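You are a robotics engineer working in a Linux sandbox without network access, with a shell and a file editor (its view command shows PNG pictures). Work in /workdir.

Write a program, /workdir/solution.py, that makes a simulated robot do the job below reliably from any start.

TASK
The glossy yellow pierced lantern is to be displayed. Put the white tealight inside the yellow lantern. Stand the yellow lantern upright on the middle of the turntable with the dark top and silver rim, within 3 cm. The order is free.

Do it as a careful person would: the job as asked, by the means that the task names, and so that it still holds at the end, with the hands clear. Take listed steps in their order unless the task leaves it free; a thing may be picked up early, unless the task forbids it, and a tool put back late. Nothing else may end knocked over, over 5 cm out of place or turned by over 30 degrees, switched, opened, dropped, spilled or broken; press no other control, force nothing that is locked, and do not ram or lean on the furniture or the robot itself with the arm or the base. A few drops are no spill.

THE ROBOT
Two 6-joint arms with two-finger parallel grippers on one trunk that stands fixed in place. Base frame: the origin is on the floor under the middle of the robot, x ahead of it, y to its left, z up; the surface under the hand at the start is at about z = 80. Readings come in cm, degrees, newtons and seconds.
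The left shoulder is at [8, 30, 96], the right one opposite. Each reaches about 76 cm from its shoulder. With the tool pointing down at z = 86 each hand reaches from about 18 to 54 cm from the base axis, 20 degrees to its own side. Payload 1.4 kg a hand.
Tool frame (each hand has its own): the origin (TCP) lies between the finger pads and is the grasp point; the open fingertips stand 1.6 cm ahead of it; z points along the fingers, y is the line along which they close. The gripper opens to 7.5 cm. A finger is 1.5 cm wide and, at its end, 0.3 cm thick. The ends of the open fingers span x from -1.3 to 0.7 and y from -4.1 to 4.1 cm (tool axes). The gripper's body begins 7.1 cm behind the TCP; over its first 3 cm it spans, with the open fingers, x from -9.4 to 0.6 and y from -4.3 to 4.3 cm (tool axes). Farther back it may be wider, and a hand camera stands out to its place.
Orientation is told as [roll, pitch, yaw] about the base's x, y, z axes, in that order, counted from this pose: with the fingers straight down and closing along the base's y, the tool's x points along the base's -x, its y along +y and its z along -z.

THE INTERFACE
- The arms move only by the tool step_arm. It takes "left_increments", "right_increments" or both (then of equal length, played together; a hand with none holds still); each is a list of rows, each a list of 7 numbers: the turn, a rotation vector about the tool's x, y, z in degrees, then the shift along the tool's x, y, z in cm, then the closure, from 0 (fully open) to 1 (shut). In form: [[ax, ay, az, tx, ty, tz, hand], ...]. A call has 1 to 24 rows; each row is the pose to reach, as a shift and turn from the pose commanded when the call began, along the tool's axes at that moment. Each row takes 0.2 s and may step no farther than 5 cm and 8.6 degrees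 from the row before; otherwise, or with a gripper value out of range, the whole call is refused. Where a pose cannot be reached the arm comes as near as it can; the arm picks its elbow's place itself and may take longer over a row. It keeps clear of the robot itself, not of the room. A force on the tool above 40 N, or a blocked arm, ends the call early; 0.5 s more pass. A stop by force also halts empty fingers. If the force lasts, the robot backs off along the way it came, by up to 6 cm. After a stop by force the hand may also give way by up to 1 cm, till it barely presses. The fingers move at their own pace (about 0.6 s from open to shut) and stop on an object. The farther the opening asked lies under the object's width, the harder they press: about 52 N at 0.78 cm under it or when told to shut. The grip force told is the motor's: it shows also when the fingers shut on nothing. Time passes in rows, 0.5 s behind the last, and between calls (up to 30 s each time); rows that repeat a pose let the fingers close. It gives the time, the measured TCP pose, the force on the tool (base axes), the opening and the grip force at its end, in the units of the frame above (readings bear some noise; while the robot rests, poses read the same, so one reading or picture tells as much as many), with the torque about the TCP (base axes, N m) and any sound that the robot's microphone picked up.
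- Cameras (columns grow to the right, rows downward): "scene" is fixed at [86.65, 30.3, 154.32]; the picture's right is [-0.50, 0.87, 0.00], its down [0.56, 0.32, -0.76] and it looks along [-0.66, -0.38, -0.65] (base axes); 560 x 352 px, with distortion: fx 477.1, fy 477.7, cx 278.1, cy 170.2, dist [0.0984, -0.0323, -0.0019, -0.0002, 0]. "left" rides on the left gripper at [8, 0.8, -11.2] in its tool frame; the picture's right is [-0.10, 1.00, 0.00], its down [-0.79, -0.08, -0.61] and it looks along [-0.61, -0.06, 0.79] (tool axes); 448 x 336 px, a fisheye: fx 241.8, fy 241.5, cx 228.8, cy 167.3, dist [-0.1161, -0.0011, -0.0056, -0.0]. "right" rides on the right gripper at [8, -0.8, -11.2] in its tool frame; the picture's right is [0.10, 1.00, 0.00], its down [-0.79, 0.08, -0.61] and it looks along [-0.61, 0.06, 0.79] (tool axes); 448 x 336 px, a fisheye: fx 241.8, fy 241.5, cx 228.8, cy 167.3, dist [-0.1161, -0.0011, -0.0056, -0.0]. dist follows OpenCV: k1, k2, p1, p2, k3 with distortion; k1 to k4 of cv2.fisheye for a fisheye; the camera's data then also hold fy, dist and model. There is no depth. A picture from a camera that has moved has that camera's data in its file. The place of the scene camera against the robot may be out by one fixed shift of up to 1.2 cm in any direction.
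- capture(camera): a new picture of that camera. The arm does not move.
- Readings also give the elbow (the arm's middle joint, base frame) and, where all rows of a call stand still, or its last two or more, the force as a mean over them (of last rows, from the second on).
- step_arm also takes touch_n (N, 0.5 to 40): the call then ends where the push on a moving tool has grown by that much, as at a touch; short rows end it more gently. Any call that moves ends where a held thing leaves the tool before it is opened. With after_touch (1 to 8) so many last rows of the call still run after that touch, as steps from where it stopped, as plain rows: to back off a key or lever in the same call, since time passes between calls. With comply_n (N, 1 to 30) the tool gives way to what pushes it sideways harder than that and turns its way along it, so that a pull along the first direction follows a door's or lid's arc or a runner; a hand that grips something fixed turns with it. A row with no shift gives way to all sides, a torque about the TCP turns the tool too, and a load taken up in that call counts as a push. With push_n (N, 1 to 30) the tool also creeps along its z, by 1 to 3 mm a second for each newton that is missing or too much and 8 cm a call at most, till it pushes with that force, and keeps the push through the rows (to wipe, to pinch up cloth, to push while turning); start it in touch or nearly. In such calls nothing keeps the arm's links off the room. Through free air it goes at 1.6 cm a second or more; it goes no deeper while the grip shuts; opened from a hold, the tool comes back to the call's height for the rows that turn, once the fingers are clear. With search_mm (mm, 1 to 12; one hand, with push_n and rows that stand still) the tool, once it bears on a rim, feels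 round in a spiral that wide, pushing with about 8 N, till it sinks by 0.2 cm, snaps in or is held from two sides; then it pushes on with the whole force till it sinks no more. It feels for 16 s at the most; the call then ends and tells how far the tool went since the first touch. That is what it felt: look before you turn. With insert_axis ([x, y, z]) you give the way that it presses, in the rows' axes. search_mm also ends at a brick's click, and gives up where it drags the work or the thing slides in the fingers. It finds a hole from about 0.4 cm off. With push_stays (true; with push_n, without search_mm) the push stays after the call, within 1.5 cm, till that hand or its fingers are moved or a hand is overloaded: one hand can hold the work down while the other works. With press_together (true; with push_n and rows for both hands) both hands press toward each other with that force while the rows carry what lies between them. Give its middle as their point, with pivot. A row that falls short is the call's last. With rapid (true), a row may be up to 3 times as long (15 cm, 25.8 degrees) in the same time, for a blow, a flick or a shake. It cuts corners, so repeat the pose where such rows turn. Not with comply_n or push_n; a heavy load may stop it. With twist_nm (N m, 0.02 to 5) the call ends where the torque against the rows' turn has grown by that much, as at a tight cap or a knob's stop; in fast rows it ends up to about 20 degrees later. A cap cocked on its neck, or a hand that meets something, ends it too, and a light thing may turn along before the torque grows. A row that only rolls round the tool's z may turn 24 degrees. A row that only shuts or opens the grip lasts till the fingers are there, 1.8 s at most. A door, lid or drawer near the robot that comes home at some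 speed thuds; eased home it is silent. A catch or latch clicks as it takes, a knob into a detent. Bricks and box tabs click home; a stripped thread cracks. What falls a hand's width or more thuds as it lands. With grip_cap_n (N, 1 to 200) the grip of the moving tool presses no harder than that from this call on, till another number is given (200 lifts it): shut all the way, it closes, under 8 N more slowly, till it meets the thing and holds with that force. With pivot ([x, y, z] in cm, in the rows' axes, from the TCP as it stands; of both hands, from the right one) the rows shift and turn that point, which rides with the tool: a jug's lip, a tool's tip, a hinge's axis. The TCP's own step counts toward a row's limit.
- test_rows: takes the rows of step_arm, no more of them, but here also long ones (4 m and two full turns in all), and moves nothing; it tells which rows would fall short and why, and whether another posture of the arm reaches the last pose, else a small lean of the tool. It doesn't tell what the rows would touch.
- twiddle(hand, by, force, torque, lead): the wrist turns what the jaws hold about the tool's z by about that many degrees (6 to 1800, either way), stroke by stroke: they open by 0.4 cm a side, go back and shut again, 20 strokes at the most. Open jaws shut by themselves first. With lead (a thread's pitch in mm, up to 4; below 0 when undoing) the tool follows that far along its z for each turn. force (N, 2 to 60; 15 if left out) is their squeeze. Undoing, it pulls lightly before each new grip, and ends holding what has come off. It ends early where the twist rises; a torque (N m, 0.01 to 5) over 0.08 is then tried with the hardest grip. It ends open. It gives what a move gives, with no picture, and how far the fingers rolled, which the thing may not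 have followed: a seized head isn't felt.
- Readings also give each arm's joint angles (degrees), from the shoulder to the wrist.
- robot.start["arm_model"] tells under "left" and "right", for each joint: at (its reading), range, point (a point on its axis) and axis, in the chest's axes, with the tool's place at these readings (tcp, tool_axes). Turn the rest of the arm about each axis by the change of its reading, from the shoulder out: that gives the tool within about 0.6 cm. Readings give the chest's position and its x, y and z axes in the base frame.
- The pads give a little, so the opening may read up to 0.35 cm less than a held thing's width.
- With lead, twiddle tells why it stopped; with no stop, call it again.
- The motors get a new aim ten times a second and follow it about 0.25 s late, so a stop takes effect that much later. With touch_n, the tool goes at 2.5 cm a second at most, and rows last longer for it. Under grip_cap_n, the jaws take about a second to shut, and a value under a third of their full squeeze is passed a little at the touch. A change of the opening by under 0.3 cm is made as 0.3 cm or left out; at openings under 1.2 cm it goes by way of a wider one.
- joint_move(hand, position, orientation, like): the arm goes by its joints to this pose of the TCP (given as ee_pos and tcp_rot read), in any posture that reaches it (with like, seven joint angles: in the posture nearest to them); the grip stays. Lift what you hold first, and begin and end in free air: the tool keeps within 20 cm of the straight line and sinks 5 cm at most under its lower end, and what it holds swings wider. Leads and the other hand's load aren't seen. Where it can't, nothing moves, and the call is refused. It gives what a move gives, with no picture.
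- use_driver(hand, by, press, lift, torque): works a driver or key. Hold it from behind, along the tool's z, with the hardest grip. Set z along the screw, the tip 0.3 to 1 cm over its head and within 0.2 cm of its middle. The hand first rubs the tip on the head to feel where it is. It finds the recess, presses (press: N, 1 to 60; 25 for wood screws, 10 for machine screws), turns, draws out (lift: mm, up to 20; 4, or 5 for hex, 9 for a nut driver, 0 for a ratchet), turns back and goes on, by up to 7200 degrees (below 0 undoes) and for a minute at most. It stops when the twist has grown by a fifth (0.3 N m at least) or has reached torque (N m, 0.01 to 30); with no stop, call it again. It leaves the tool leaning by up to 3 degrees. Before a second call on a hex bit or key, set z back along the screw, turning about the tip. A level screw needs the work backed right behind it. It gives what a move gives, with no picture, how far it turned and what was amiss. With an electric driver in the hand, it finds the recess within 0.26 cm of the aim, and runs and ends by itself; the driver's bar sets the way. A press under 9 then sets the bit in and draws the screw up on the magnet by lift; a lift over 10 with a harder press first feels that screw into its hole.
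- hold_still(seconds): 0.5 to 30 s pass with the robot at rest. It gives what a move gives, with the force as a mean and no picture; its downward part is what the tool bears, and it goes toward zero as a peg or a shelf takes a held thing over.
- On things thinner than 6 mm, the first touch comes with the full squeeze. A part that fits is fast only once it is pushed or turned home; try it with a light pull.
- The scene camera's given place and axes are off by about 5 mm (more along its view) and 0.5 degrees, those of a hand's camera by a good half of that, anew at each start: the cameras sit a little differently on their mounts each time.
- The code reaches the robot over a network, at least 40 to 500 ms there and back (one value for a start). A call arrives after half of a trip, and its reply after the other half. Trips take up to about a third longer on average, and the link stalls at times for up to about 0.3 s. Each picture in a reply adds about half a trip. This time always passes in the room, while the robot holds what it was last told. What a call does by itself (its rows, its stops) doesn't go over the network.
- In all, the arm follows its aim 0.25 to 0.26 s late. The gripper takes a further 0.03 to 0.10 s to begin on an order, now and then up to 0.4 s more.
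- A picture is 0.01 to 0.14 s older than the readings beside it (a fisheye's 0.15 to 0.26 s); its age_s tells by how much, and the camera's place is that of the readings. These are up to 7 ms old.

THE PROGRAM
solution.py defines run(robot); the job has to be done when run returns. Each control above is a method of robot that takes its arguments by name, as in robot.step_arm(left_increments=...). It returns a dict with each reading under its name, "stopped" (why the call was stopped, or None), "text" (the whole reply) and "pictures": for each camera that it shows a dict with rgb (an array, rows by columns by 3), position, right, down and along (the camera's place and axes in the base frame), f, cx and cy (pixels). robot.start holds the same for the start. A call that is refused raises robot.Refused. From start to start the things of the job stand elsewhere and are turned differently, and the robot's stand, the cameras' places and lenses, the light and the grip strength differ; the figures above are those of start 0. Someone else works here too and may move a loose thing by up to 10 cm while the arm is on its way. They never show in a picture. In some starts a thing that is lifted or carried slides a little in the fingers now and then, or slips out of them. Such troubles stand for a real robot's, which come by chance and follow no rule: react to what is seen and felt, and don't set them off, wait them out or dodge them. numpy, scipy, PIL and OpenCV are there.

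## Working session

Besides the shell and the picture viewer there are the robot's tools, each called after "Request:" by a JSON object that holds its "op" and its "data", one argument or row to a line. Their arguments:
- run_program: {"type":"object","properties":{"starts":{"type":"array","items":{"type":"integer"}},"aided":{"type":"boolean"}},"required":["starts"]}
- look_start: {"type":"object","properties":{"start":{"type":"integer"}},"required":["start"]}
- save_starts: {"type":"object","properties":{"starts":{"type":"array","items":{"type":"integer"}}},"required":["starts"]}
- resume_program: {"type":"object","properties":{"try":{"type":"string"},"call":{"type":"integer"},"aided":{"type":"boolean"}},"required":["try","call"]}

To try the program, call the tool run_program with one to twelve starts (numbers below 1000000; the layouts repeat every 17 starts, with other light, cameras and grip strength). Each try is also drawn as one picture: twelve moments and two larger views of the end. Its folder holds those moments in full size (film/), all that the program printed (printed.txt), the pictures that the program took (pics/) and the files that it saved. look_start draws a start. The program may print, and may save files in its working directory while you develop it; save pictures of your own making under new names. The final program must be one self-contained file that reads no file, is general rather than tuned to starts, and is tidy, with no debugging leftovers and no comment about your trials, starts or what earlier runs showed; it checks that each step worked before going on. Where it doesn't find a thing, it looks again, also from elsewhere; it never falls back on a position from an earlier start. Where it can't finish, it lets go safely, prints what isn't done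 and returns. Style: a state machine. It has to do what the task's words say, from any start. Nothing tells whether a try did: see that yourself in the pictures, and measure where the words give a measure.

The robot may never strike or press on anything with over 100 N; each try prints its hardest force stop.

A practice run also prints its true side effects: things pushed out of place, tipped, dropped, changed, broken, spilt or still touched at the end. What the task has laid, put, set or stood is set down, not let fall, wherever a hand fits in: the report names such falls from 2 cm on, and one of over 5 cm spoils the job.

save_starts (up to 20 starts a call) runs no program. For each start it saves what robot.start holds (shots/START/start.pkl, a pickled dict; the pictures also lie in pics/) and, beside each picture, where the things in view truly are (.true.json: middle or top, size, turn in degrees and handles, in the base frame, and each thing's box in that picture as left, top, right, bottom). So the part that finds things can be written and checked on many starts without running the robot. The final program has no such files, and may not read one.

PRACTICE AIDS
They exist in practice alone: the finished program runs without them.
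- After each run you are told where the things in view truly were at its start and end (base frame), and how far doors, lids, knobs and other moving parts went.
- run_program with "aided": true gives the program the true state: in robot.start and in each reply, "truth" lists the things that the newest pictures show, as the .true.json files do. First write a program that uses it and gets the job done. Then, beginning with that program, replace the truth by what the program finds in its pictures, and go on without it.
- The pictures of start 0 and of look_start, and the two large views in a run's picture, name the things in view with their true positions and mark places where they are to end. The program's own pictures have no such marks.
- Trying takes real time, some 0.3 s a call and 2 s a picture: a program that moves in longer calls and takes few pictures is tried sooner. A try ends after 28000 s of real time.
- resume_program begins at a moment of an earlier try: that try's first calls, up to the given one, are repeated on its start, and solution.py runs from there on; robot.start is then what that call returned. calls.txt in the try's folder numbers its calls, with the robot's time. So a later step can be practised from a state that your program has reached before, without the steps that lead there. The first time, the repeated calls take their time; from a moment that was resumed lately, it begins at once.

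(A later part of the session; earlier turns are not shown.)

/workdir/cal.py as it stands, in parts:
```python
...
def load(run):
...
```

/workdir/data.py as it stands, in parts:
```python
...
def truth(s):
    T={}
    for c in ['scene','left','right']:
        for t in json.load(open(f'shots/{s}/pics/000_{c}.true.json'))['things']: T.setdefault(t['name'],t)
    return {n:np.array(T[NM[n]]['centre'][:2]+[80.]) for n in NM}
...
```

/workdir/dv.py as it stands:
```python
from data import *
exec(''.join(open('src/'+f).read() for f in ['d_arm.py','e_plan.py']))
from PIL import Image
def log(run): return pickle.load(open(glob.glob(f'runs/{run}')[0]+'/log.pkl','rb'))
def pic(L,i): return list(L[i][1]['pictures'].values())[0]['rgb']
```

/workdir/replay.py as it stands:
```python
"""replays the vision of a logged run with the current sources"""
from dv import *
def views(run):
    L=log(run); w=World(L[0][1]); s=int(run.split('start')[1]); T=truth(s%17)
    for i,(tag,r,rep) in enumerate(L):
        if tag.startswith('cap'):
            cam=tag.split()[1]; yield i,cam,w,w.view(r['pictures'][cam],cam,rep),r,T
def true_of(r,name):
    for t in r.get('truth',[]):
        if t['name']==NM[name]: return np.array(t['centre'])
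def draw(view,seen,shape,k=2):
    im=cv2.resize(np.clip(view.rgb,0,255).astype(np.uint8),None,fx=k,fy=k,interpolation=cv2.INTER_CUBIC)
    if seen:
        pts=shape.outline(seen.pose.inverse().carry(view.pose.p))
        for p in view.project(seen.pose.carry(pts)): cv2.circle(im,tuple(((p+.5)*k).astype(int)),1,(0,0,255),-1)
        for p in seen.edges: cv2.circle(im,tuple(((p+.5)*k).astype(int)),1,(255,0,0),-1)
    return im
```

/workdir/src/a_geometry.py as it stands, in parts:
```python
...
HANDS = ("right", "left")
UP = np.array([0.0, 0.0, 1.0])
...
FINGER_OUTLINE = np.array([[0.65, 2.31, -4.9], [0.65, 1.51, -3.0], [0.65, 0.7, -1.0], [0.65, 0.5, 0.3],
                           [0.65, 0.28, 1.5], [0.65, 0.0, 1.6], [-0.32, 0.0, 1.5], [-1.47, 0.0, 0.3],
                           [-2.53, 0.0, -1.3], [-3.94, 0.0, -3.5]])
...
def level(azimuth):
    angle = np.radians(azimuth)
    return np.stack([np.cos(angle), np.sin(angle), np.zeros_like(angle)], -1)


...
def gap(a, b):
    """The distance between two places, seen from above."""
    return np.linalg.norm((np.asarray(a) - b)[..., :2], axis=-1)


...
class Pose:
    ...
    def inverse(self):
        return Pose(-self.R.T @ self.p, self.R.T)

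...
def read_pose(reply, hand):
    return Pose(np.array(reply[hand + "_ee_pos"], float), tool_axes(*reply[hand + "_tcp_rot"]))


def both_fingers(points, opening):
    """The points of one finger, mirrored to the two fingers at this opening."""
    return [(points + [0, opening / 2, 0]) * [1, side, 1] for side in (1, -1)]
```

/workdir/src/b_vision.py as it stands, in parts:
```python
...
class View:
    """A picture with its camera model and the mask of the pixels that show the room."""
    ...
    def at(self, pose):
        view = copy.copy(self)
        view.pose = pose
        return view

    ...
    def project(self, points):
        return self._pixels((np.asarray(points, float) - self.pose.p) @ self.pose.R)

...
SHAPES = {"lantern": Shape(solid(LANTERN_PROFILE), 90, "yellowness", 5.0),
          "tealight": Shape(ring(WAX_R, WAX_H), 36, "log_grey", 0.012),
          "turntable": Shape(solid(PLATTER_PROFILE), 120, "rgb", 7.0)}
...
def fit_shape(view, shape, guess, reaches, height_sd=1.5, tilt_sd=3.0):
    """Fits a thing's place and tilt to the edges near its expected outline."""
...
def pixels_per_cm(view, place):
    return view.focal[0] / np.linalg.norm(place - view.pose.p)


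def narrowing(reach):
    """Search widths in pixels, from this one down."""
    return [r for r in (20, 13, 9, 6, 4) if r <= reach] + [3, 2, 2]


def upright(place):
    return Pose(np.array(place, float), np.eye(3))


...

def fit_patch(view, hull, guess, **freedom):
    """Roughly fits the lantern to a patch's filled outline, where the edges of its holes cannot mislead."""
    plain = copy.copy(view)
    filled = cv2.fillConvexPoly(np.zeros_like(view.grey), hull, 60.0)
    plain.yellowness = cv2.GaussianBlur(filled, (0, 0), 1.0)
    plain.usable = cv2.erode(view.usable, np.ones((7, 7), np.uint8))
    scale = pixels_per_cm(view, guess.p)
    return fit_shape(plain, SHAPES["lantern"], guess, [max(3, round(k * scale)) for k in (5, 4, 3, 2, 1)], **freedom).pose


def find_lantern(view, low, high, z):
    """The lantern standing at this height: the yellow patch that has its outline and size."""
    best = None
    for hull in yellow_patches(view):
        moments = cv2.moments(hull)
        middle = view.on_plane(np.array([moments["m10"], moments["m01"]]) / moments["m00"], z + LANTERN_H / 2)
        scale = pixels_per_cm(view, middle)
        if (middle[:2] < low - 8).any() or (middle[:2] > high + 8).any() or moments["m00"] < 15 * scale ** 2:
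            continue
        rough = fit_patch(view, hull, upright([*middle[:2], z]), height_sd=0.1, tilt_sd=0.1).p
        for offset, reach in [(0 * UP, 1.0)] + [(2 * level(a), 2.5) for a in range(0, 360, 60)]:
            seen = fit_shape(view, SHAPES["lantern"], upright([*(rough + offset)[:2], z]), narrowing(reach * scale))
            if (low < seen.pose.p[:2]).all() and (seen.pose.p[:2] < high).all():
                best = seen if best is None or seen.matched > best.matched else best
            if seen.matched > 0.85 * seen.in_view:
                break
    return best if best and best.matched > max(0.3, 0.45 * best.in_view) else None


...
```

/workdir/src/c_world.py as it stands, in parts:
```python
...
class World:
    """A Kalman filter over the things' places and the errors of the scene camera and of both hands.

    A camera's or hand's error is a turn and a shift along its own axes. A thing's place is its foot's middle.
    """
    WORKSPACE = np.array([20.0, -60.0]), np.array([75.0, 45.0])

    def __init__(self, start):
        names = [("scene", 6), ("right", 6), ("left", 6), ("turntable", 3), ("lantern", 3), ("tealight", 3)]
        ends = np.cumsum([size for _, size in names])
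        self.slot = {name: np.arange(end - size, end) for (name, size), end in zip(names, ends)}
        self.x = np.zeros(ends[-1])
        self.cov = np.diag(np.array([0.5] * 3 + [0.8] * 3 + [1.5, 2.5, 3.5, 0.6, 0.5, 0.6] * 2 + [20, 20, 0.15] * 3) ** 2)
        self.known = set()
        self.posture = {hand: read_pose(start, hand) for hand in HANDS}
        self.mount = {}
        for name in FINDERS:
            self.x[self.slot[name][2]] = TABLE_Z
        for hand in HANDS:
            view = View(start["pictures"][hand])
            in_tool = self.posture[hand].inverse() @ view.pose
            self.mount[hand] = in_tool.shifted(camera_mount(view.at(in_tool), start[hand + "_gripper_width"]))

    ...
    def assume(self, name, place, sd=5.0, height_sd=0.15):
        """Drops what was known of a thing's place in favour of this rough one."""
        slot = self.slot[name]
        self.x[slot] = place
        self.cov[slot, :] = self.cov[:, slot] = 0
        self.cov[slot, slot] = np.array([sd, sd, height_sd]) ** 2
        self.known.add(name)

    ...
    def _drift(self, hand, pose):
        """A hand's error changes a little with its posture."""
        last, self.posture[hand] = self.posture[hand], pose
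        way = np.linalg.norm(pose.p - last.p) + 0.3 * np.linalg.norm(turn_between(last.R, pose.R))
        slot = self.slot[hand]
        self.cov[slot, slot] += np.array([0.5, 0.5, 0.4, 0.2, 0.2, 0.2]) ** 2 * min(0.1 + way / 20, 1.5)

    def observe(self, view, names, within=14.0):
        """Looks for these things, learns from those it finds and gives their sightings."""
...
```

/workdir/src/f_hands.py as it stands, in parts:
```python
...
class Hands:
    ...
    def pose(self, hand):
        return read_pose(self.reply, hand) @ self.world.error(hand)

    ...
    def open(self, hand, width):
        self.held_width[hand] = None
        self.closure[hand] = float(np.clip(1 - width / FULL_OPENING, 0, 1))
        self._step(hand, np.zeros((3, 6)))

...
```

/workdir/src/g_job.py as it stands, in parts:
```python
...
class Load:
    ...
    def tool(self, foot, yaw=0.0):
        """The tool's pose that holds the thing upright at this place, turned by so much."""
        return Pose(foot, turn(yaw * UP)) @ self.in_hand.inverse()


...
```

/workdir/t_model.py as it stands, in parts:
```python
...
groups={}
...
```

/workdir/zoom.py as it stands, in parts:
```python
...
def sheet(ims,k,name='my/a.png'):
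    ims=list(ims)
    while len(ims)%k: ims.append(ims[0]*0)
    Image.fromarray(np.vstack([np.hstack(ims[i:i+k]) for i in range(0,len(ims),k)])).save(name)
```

```bash
cd /workdir && python3 - <<'E'
p='src/b_vision.py'; s=open(p).read()
s=s.replace('''        rough = fit_patch(view, hull, upright([*middle[:2], z]), height_sd=0.1, tilt_sd=0.1).p
        for offset, reach in [(0 * UP, 1.0)] + [(2 * level(a), 2.5) for a in range(0, 360, 60)]:
            seen = fit_shape(view, SHAPES["lantern"], upright([*(rough + offset)[:2], z]), narrowing(reach * scale))
''','''        guess = upright([*middle[:2], z])
        starts = [(fit_patch(view, hull, guess).p, 1.0)] + [(guess.p + 3 * level(a), 2.5) for a in range(0, 360, 60)]
        for start, reach in starts:
            seen = fit_shape(view, SHAPES["lantern"], upright(start), narrowing(reach * scale))
''')
s=s.replace('''def fit_patch(view, hull, guess, **freedom):''','''def fit_patch(view, hull, guess):''')
s=s.replace('''    scale = pixels_per_cm(view, guess.p)
    return fit_shape(plain, SHAPES["lantern"], guess, [max(3, round(k * scale)) for k in (5, 4, 3, 2, 1)], **freedom).pose
''','''    reaches = [max(3, round(cm * pixels_per_cm(view, guess.p))) for cm in (5, 4, 3, 2, 1)]
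    return fit_shape(plain, SHAPES["lantern"], guess, reaches, height_sd=0.5, tilt_sd=0.1).pose
''')
open(p,'w').write(s)
p='src/c_world.py'; s=open(p).read()
s=s.replace('''    WORKSPACE = np.array([20.0, -60.0]), np.array([75.0, 45.0])
''','''    WORKSPACE = np.array([20.0, -60.0]), np.array([75.0, 45.0])

    # What an error of one degree in the shoulder's swing and the wrist's pitch, yaw and roll does to the tool.
    JOINT_EFFECTS = np.array([[-0.5, 0, -0.85, 0, 0.5, 0], [0, 1, 0, 0.42, 0, -0.08],
                              [1, 0, 0, 0, -0.29, 0], [0, 0, 1, 0, 0.08, 0]])
''')
s=s.replace('''        self.cov = np.diag(np.array([0.5] * 3 + [0.8] * 3 + [1.5, 2.5, 3.5, 0.6, 0.5, 0.6] * 2 + [20, 20, 0.15] * 3) ** 2)
''','''        self.cov = np.diag(np.array([0.5] * 3 + [0.8] * 3 + [0.0] * 12 + [20, 20, 0.15] * 3) ** 2)
''')
s=s.replace('''        for hand in HANDS:
            view = View(start["pictures"][hand])
''','''        for hand in HANDS:
            self._doubt(hand, np.array([1.0, 2.2, 1.3, 3.0]), np.array([0.6, 1.2, 0.6, 0.4, 0.3, 0.5]))
            view = View(start["pictures"][hand])
''')
s=s.replace('''        slot = self.slot[hand]
        self.cov[slot, slot] += np.array([0.5, 0.5, 0.4, 0.2, 0.2, 0.2]) ** 2 * min(0.1 + way / 20, 1.5)
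''','''        part = np.sqrt(min(0.1 + way / 20, 1.5))
        self._doubt(hand, part * np.array([0.3, 0.6, 0.5, 0.4]), part * np.array([0.3, 0.3, 0.3, 0.2, 0.2, 0.2]))

    def _doubt(self, hand, joints_sd, tool_sd):
        effects = joints_sd[:, None] * self.JOINT_EFFECTS
        self.cov[np.ix_(self.slot[hand], self.slot[hand])] += effects.T @ effects + np.diag(tool_sd ** 2)
''')
open(p,'w').write(s)
E
python3 t_replay.py 008 009 | head -70
cat >> t_model.py <<'E'
ims=[]
for k,G in groups.items():
    for d in G:
        for n,s in d['found'].items():
            if n=='turntable' and gap(s.pose.p,d['P'][n])>4: print(k,d['i'],n,s.pose.p,d['P'][n],s.matched,s.in_view)
E
python3 t_model.py | tail -12
```

```text
lantern scene 90 found 85 err max 2.2 3.0 ratio pct [0.59 0.61 0.84 0.98] tilt 2.3
lantern right 155 found 146 err max 3.5 3.0 ratio pct [0.8  0.83 0.87 0.99] tilt 3.6
lantern left 162 found 161 err max 4.2 3.0 ratio pct [0.59 0.68 0.81 0.98] tilt 4.9
turntable scene 90 found 73 err max 3.7 3.1 ratio pct [0.57 0.62 0.82 0.88] tilt 4.6
turntable right 167 found 74 err max 6.2 3.1 ratio pct [0.57 0.57 0.75 0.93] tilt 3.8
turntable left 199 found 62 err max 5.0 4.6 ratio pct [0.56 0.56 0.59 0.8 ] tilt 3.7
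('008_start1', 114, 'left', 'lantern') None
('008_start8', 5, 'scene', 'lantern') [0.79 0.97 0.59 1.   0.54]
('008_start8', 7, 'left', 'lantern') [1.59 0.23 0.59 1.   2.57]
('008_start8', 54, 'right', 'lantern') None
('009_start10', 5, 'left', 'lantern') [2.28 0.3  0.68 1.   1.37]
('009_start10', 36, 'right', 'lantern') None
('009_start10', 39, 'right', 'lantern') None
('009_start12', 5, 'left', 'lantern') [1.65 1.67 0.71 1.   1.74]
('009_start12', 13, 'left', 'lantern') [2.21 0.89 0.71 1.   1.82]
('009_start12', 19, 'left', 'lantern') [1.01 0.9  0.71 1.   0.99]
('009_start12', 25, 'left', 'lantern') [0.63 0.98 0.72 1.   0.9 ]
('009_start12', 31, 'left', 'lantern') [0.82 1.12 0.7  1.   0.59]
('009_start15', 3, 'scene', 'lantern') None
('009_start15', 4, 'right', 'turntable') [5.27 0.44 0.77 1.   2.8 ]
('009_start15', 5, 'left', 'lantern') [1.12 0.12 0.68 1.   1.78]
('009_start15', 7, 'right', 'lantern') None
('009_start15', 9, 'right', 'lantern') None
('009_start15', 11, 'scene', 'lantern') None
('009_start15', 13, 'left', 'lantern') [0.14 0.13 0.66 1.   1.53]
('009_start15', 15, 'right', 'lantern') None
('009_start15', 17, 'right', 'lantern') None
('009_start15', 37, 'right', 'turntable') [6.17 0.85 0.47 0.58 0.75]
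('009_start15', 39, 'scene', 'lantern') None
('009_start15', 41, 'left', 'lantern') [0.96 0.89 0.67 1.   1.21]
('009_start15', 73, 'scene', 'lantern') None
('009_start2', 43, 'right', 'lantern') None
('009_start2', 51, 'scene', 'lantern') None
('009_start4', 3, 'scene', 'lantern') [2.22 2.23 0.99 1.   1.26]
('009_start5', 3, 'scene', 'lantern') [1.58 2.17 0.72 1.   1.64]
('009_start5', 30, 'scene', 'lantern') [0.88 0.36 0.73 1.   1.76]
('009_start5', 32, 'left', 'turntable') [5.03 4.6  0.44 0.72 1.64]
('009_start5', 65, 'left', 'lantern') [1.84 2.29 0.74 0.74 2.83]
('009_start5', 77, 'left', 'lantern') [2.5  1.92 0.99 1.   0.68]
('009_start5', 80, 'left', 'lantern') [2.46 2.05 0.72 0.72 2.32]
('009_start5', 82, 'scene', 'lantern') [1.08 2.05 0.99 1.   1.04]
('009_start5', 83, 'right', 'lantern') [1.93 2.05 1.   1.   0.85]
('009_start5', 84, 'left', 'lantern') [2.61 2.13 1.   1.   0.48]
('009_start5', 87, 'left', 'lantern') [2.31 2.18 0.72 0.72 2.16]
('009_start5', 89, 'scene', 'lantern') [1.19 2.18 0.99 1.   1.22]
('009_start5', 90, 'right', 'lantern') [2.09 2.18 1.   1.   0.57]
('009_start5', 91, 'left', 'lantern') [2.85 2.3  1.   1.   0.48]
('009_start5', 94, 'left', 'lantern') [2.65 2.36 0.74 0.74 2.27]
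('009_start5', 96, 'scene', 'lantern') [1.31 2.37 0.99 1.   1.36]
('009_start5', 97, 'right', 'lantern') [2.37 2.37 1.   1.   0.48]
('009_start5', 98, 'left', 'lantern') [2.73 2.45 1.   1.   0.39]
('009_start5', 101, 'left', 'lantern') [2.84 2.51 0.73 0.73 2.15]
('009_start5', 103, 'scene', 'lantern') [1.45 2.51 0.99 1.   1.17]
('009_start5', 104, 'right', 'lantern') [2.47 2.51 1.   1.   0.44]
('009_start5', 105, 'left', 'lantern') [2.85 2.58 0.99 1.   0.09]
('009_start5', 108, 'left', 'lantern') [2.88 2.63 0.74 0.74 2.11]
('009_start5', 111, 'scene', 'lantern') [1.51 2.63 0.99 1.   1.19]
('009_start5', 112, 'right', 'lantern') [2.59 2.63 1.   1.   0.57]
('009_start5', 113, 'left', 'lantern') [2.97 2.69 0.97 1.   0.44]
('009_start5', 116, 'left', 'lantern') [2.96 2.73 0.73 0.73 1.96]
('009_start5', 118, 'scene', 'lantern') [1.62 2.73 0.99 1.   1.26]
('009_start5', 119, 'right', 'lantern') [2.67 2.73 1.   1.   0.47]
('009_start5', 120, 'left', 'lantern') [2.96 2.75 1.   1.   0.37]
('009_start5', 123, 'left', 'lantern') [2.75 2.76 0.73 0.74 1.85]
('009_start5', 125, 'scene', 'lantern') [1.64 2.77 0.99 1.   1.4 ]
('009_start5', 126, 'right', 'lantern') [2.7  2.77 1.   1.   0.62]
('009_start5', 127, 'left', 'lantern') [3.2  2.79 0.98 1.   0.55]
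('009_start5', 130, 'left', 'lantern') [3.19 2.82 0.72 0.72 2.23]
('009_start5', 132, 'scene', 'lantern') [1.73 2.82 0.99 1.   1.45]
('009_start5', 133, 'right', 'lantern') [2.77 2.83 1.   1.   0.31]
joints+const ('009_start12', 'left') 11 [-1.56 -0.04  0.78  1.05 -2.06 -1.48  0.08  0.05  0.02  0.08  0.03  0.11] max 0.67
joints+const ('009_start15', 'right') 8 [-1.25  2.56 -3.42  4.01 -1.37 -1.39 -0.22  0.9  -0.09  0.28  0.21  0.07] max 0.68
joints+const ('009_start15', 'left') 7 [-1.57  0.18  0.57  0.08 -1.62  2.05 -0.07 -0.1  -0.02  0.01 -0.04 -0.07] max 0.23
joints+const ('009_start2', 'right') 10 [-0.34 -0.17 -0.03 -1.48 -1.09  0.08 -0.03 -0.42  0.02  0.31 -0.06 -0.13] max 0.20
joints+const ('009_start4', 'right') 6 [-0.95  0.71 -0.47  1.27 -1.97 -3.38  0.06 -0.01 -0.04 -0.22 -0.07  0.09] max 0.17
joints+const ('009_start4', 'left') 4 [-0.51  0.58  0.04  0.2   0.12 -0.08 -0.01 -0.06 -0.    0.02  0.01 -0.07] max 0.12
joints+const ('009_start5', 'right') 7 [ 0.61  0.33 -0.61 -1.55  0.29  0.36  0.13 -0.57  0.02  0.31 -0.06 -0.18] max 0.24
joints+const ('009_start6', 'right') 9 [-0.07 -0.39  0.47 -1.69 -0.37  1.39 -0.   -0.64 -0.01  0.29  0.1  -0.18] max 0.25
joints+const ('009_start6', 'left') 4 [-0.62  0.18 -0.14  0.2  -0.41  3.88  0.   -0.02 -0.07 -0.   -0.01 -0.04] max 0.12
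joints+const ('009_start7', 'right') 6 [ 0.48 -0.71  0.67 -2.01 -0.59 -3.33  0.01 -0.3  -0.04  0.15 -0.06 -0.03] max 0.18
joints+const rms 0.24329302550986162 [0.14 0.33 1.33] sd [0.92 1.8  2.16 2.06 1.09 2.78 0.08 0.36 0.06 0.19 0.09 0.09]
('008_start3', 'right') 32 turntable [56.08 21.35 79.11] [52. 15. 80.] 0.5833333333333334 0.7083333333333334
```

```bash
cd /workdir && cat > t4.py <<'E'
from replay import *
for s in range(37):
    st=pickle.load(open(f'shots/{s}/start.pkl','rb')); w=World(st); o=[]
    for h in HANDS:
        v=View(st['pictures'][h]); it=read_pose(st,h).inverse()@v.pose; o.append(w.mount[h].p-it.p)
    print(s,*o)
L=log('009_start5'); w=World(L[0][1]); ims=[]
for i in (0,5,65):
    tag,r,rep=L[i]; v=w.view(r['pictures']['left'],'left',rep); own=v.at(v.mount)
    im=cv2.resize((np.clip(v.rgb/255,0,1)**.5*255).astype(np.uint8),None,fx=2,fy=2)
    for o in both_fingers(FINGER_OUTLINE,rep['left_gripper_width']):
        cv2.polylines(im,[((own.project(o)+.5)*2).astype(np.int32)],False,(255,0,0),1)
    ims.append(im); print(rep['left_gripper_width'])
sheet(ims,2)
E
python3 t4.py
```

```text
0 [-0.17 -0.24 -0.05] [-0.32 -0.32 -0.02]
1 [ 0.18 -0.01  0.03] [-0.17  0.14  0.4 ]
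2 [ 0.6   0.03 -0.25] [0.07 0.04 0.06]
3 [ 0.41  0.19 -0.01] [0.24 0.18 0.01]
4 [0.09 0.1  0.19] [-0.15 -0.25  0.03]
5 [0.23 0.01 0.13] [-0.41 -0.21  0.42]
6 [0.27 0.28 0.26] [-0.5  -0.17  0.5 ]
7 [-0.32 -0.2   0.13] [ 0.33  0.36 -0.37]
8 [ 0.13 -0.1   0.08] [ 0.05 -0.05  0.24]
9 [ 0.03 -0.01  0.25] [0.56 0.05 0.28]
10 [-0.08 -0.01  0.05] [ 0.08 -0.19  0.22]
11 [-0.03 -0.26  0.26] [-0.2   0.3   0.12]
12 [-0.31  0.01  0.48] [ 0.23 -0.    0.22]
13 [-0.22 -0.05 -0.  ] [-0.12  0.29 -0.05]
14 [ 0.2  -0.18  0.06] [-0.02  0.25 -0.08]
15 [ 0.43 -0.22 -0.37] [-0.28  0.12  0.19]
16 [-0.16 -0.01 -0.17] [ 0.15 -0.19 -0.14]
17 [ 0.49 -0.08  0.03] [ 0.02 -0.36  0.32]
18 [ 0.58 -0.09 -0.38] [-0.19  0.24  0.2 ]
19 [-0.22  0.11  0.41] [ 0.13  0.08 -0.29]
20 [ 0.23 -0.1  -0.13] [-0.16 -0.    0.23]
21 [-0.15  0.11  0.16] [ 0.2  -0.12  0.26]
22 [ 0.02  0.16 -0.03] [-0.07  0.15  0.22]
23 [-0.91  0.03  0.53] [ 0.32 -0.22  0.5 ]
24 [-0.33  0.18  0.09] [-0.04  0.21  0.41]
25 [ 0.36 -0.09  0.08] [-0.23  0.06  0.11]
26 [ 0.31 -0.03  0.24] [ 0.13 -0.16 -0.15]
27 [-0.22  0.06  0.37] [-0.19 -0.14  0.14]
28 [-0.52 -0.27  0.25] [-0.12 -0.22  0.38]
29 [-0.13  0.33  0.06] [-0.44  0.12  0.63]
30 [ 0.12  0.05 -0.01] [-0.26  0.13  0.06]
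31 [ 0.57 -0.31 -0.14] [ 0.3   0.07 -0.17]
32 [ 0.24  0.16 -0.36] [-0.42 -0.19 -0.04]
33 [-0.4   0.22  0.04] [0.07 0.25 0.05]
34 [ 0.27 -0.19 -0.14] [ 0.08  0.22 -0.18]
35 [-0.32 -0.07  0.16] [-0.33  0.04  0.32]
36 [-0.32 -0.18  0.03] [ 0.19 -0.18  0.04]
7.49
7.49
4.6
```

View /workdir/my/a.png

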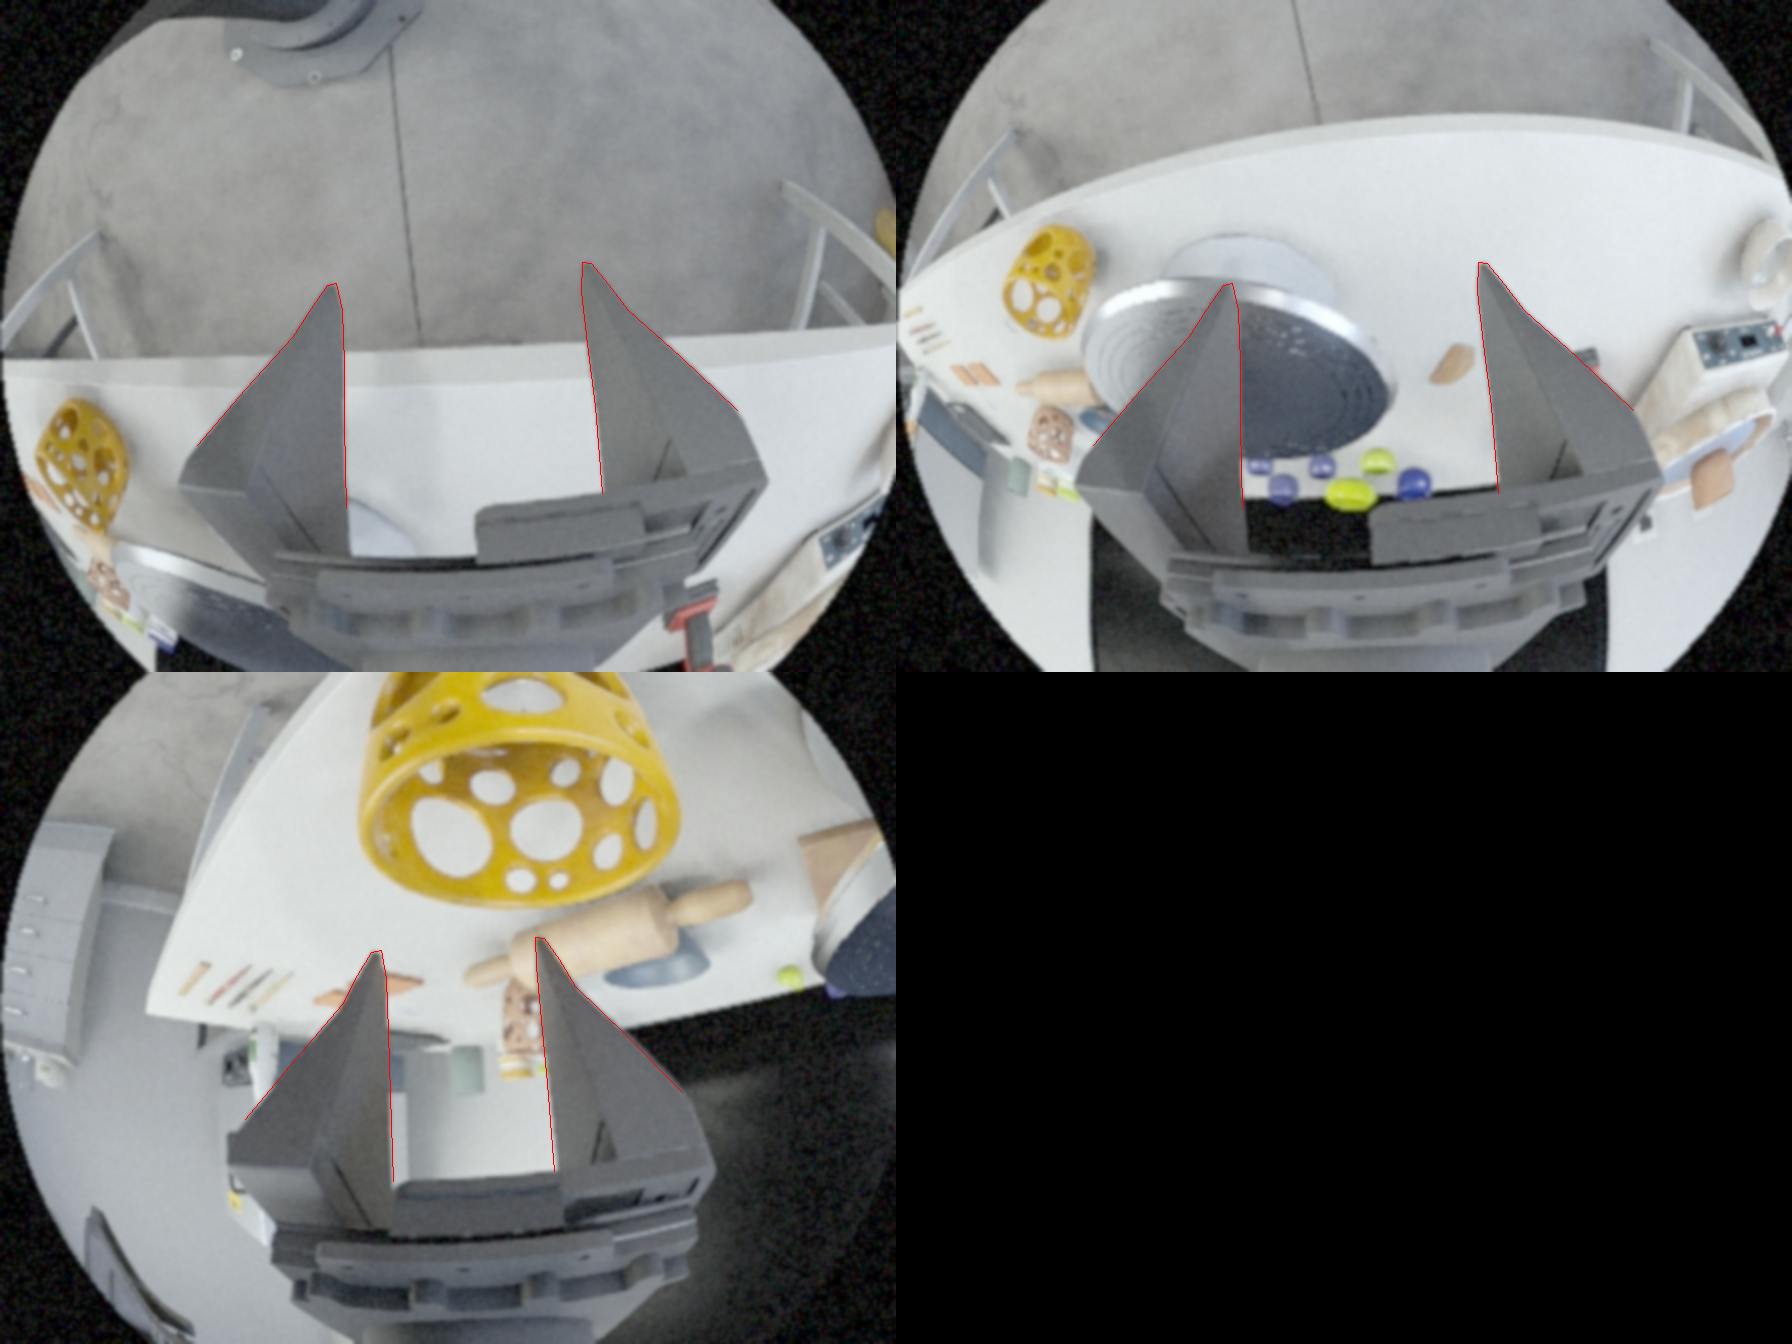

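```bash
cd /workdir && python3 t_coll.py 007 008 009 && python3 t_model.py | grep -E "start5|rms|start3'"; cat > t4.py <<'E'
from replay import *
L=log('009_start5'); st=L[0][1]; w=World(st); T=truth(5)
w.observe(w.view(st['pictures']['scene'],'scene',st),['turntable','lantern'])
for i,(tag,r,rep) in enumerate(L[:82]):
    if not tag.startswith('cap'): continue
    cam=tag.split()[1]; v=w.view(r['pictures'][cam],cam,rep); c=true_of(r,'lantern')
    if rep['right_gripper_width']<2: w.assume('lantern',[45.5,-7.4,80],sd=1); continue
    f=w.observe(v,['turntable','lantern'] if i<6 or i>28 else ['lantern'])
    print(i,cam,{n:(s.pose.p.round(1).tolist(),round(s.matched,2)) for n,s in f.items()},'L',w['lantern']-[*c[:2],80],'T',w['turntable']-T['turntable'],w[cam])
E
python3 t4.py
```

```text
160
const ('007_start3', 'right') 6 [-1.39  1.91 -1.    0.2  -0.64  0.37] max 0.38
const ('007_start3', 'left') 3 [ 0.52  0.03 -3.14  1.56  0.47 -0.15] max 0.11
const ('008_start3', 'right') 6 [-1.43  1.8  -1.09  0.24 -0.64  0.35] max 0.38
const ('008_start3', 'left') 4 [ 0.64 -0.28 -2.58  1.26  0.56 -0.03] max 0.28
const ('009_start5', 'right') 7 [ 1.46 -3.55 -0.   -0.1   0.61 -0.49] max 0.24
const ('009_start5', 'left') 3 [ 2.98  3.24 -1.22  1.41  1.94  1.64] max 0.57
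const rms 0.2371233018346526 [0.17 0.35 0.9 ] sd [1.38 1.99 2.59 0.67 0.75 0.49]
joints ('007_start3', 'right') 6 [-0.82  1.55 -2.23  2.82 -0.71 -1.58] max 0.26
joints ('007_start3', 'left') 3 [-1.4   0.24  0.69  1.02 -1.19  2.15] max 0.11
joints ('008_start3', 'right') 6 [-0.84  1.45 -2.1   2.72 -0.78 -1.69] max 0.23
joints ('008_start3', 'left') 4 [-1.14  1.02 -0.52  1.48 -0.99  2.  ] max 0.20
joints ('009_start5', 'right') 7 [ 0.44  0.1  -0.16 -1.75  0.13  0.39] max 0.36
joints ('009_start5', 'left') 3 [-2.41  1.3   1.28  1.51 -1.69 -0.13] max 0.26
joints rms 0.22862596047499661 [0.15 0.31 0.69] sd [0.98 1.06 1.25 1.81 1.12 2.73]
joints+const ('007_start3', 'right') 6 [-1.03  1.37 -1.78  2.48 -0.93 -1.69  0.07  0.24 -0.06 -0.13  0.09  0.  ] max 0.23
joints+const ('007_start3', 'left') 3 [-1.38  0.27  0.68  0.99 -1.15  2.1   0.02 -0.01 -0.03  0.01 -0.01 -0.03] max 0.10
joints+const ('008_start3', 'right') 6 [-1.02  1.29 -1.75  2.46 -0.97 -1.78  0.06  0.2  -0.06 -0.1   0.08  0.02] max 0.21
joints+const ('008_start3', 'left') 4 [-1.15  1.09 -0.52  1.34 -0.94  1.92  0.    0.04 -0.02  0.03 -0.05 -0.07] max 0.19
joints+const ('009_start5', 'right') 7 [ 0.58  0.33 -0.59 -1.57  0.27  0.35  0.13 -0.57  0.02  0.31 -0.06 -0.19] max 0.29
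joints+const ('009_start5', 'left') 3 [-2.47  1.26  1.41  1.43 -1.77 -0.13  0.01  0.21  0.01 -0.12 -0.03  0.03] max 0.23
joints+const rms 0.20477810469151717 [0.14 0.27 0.67] sd [1.03 0.91 1.04 1.56 1.12 2.7  0.07 0.32 0.06 0.15 0.08 0.09]
3 scene {'turntable': ([55.7, 16.1, 80.5], np.float64(0.71)), 'lantern': ([44.2, -2.0, 81.0], np.float64(0.72))} L [-1.83  1.16  0.  ] T [-1.97  1.71  0.03] [ 0.12  0.47 -0.51 -0.05  0.59  0.55]
4 right {'turntable': ([56.4, 17.0, 78.1], np.float64(0.75)), 'lantern': ([43.7, -3.0, 78.8], np.float64(1.0))} L [-0.51  0.51  0.04] T [-0.95  1.09 -0.06] [ 0.03 -3.11 -2.21 -0.74  0.16 -0.53]
5 left {'lantern': ([46.6, -3.7, 81.4], np.float64(1.0))} L [-0.5   0.37  0.05] T [-0.94  0.97 -0.06] [-0.64  3.03 -0.57  1.03  0.33 -0.12]
7 right {'lantern': ([45.0, -3.9, 80.3], np.float64(0.61))} L [-0.23  0.25  0.07] T [-0.62  0.81 -0.07] [-0.17 -3.18 -1.91 -0.53  0.67 -0.36]
9 right {'lantern': ([44.8, -3.1, 80.0], np.float64(0.43))} L [-0.2   0.21  0.07] T [-0.59  0.77 -0.07] [-0.06 -3.27 -1.93 -0.58  0.78 -0.47]
17 right {'lantern': ([45.1, -2.9, 80.3], np.float64(0.83))} L [-0.21  0.28  0.07] T [-0.59  0.83 -0.07] [-0.06 -2.91 -1.78 -0.35  0.84 -0.34]
19 right {'lantern': ([44.9, -3.0, 80.0], np.float64(0.78))} L [-0.2   0.28  0.07] T [-0.58  0.83 -0.07] [-0.02 -2.87 -1.8  -0.36  0.85 -0.36]
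28 right {'lantern': ([44.9, -2.9, 80.1], np.float64(1.0))} L [-0.15  0.29  0.07] T [-0.54  0.85 -0.07] [ 0.08 -2.75 -1.84 -0.35  0.85 -0.3 ]
30 scene {'turntable': ([57.0, 15.6, 80.3], np.float64(0.71)), 'lantern': ([45.4, -2.7, 80.6], np.float64(0.73))} L [-0.19  0.35  0.06] T [-0.61  0.88 -0.06] [-0.03  0.3  -0.72 -1.09  1.24 -0.12]
31 right {'turntable': ([54.8, 15.9, 79.8], np.float64(0.57)), 'lantern': ([44.2, -1.9, 79.8], np.float64(1.0))} L [0.12 0.52 0.07] T [-0.26  0.99 -0.07] [ 0.6  -3.67 -1.54 -0.82  0.44 -0.2 ]
32 left {'turntable': ([61.4, 14.9, 80.3], np.float64(0.43)), 'lantern': ([45.5, -2.7, 80.0], np.float64(0.99))} L [0.07 0.6  0.05] T [ 4.42  0.33 -0.05] [-1.04  3.42 -1.59  0.9   0.28 -0.21]
35 right {'lantern': ([45.8, -3.5, 80.0], np.float64(0.97))} L [0.1  0.58 0.05] T [ 4.44  0.33 -0.05] [-0.22 -3.29 -1.37 -0.49  1.11 -0.28]
37 right {'lantern': ([45.3, -2.9, 80.0], np.float64(0.92))} L [0.11 0.56 0.05] T [ 4.44  0.32 -0.05] [-0.45 -3.28 -1.34 -0.51  1.21 -0.33]
59 scene {'turntable': ([57.3, 15.9, 80.3], np.float64(0.61)), 'lantern': ([46.0, -6.6, 80.5], np.float64(0.99))} L [0.23 0.6  0.02] T [0.12 0.82 0.05] [-0.07  0.51 -0.53 -1.34  1.45 -0.17]
60 right {'lantern': ([45.2, -5.5, 80.2], np.float64(1.0))} L [0.27 0.6  0.02] T [0.17 0.81 0.05] [ 0.86 -3.37 -0.61 -0.51  0.56 -0.35]
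61 left {'turntable': ([61.2, 15.4, 79.8], np.float64(0.47)), 'lantern': ([45.7, -7.0, 79.8], np.float64(0.99))} L [ 0.23  0.55 -0.14] T [0.74 0.87 0.31] [-1.05  3.78 -3.44  1.7  -0.23 -0.04]
65 left {'lantern': ([43.8, -9.3, 80.9], np.float64(0.73))} L [-2.15 -1.07 -0.02] T [0.45 0.92 0.26] [-1.11  4.74 -3.45  2.77 -0.16  0.24]
67 scene {'turntable': ([57.3, 15.7, 80.2], np.float64(0.71)), 'lantern': ([46.1, -6.6, 80.5], np.float64(0.97))} L [-0.92  0.4  -0.15] T [-0.32  0.78  0.31] [ 0.24  0.62 -0.18 -1.28  1.34  0.07]
68 right {'turntable': ([56.5, 16.1, 79.7], np.float64(0.72)), 'lantern': ([44.6, -6.9, 79.7], np.float64(1.0))} L [-0.73  0.47  0.02] T [-0.38  0.74  0.19] [ 0.79 -3.3  -0.11  0.58  0.48 -0.79]
69 left {'turntable': ([55.1, 18.5, 80.0], np.float64(0.68)), 'lantern': ([44.7, -4.6, 78.5], np.float64(0.98))} L [-1.08  0.31  0.03] T [-0.95  0.62  0.19] [ 1.16  4.9  -2.18  1.83  0.78  0.28]
72 left {'lantern': ([44.3, -8.8, 80.5], np.float64(0.72))} L [-1.32  0.24  0.03] T [-1.19  0.58  0.19] [ 0.1   6.26 -1.97  2.82  1.43  0.04]
75 scene {'turntable': ([55.8, 15.5, 80.2], np.float64(0.62)), 'lantern': ([44.6, -7.0, 80.5], np.float64(0.99))} L [-1.32  0.25  0.03] T [-1.2   0.55  0.2 ] [ 0.23  0.53 -0.46 -1.22  0.86  0.71]
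76 right {'turntable': ([55.5, 15.1, 80.1], np.float64(0.96)), 'lantern': ([44.2, -7.1, 80.0], np.float64(1.0))} L [-1.31  0.28  0.08] T [-1.2   0.55  0.18] [ 0.76 -3.61 -0.54  1.08  0.28 -1.03]
77 left {'turntable': ([54.0, 17.3, 79.7], np.float64(0.71)), 'lantern': ([43.3, -5.7, 78.8], np.float64(1.0))} L [-1.52  0.19  0.07] T [-1.44  0.47  0.19] [ 1.35  5.21 -2.12  2.08  0.68  0.18]
80 left {'lantern': ([44.0, -8.7, 80.4], np.float64(0.72))} L [-1.66  0.14  0.07] T [-1.58  0.43  0.18] [ 0.41  6.44 -1.89  2.89  1.13 -0.08]
```

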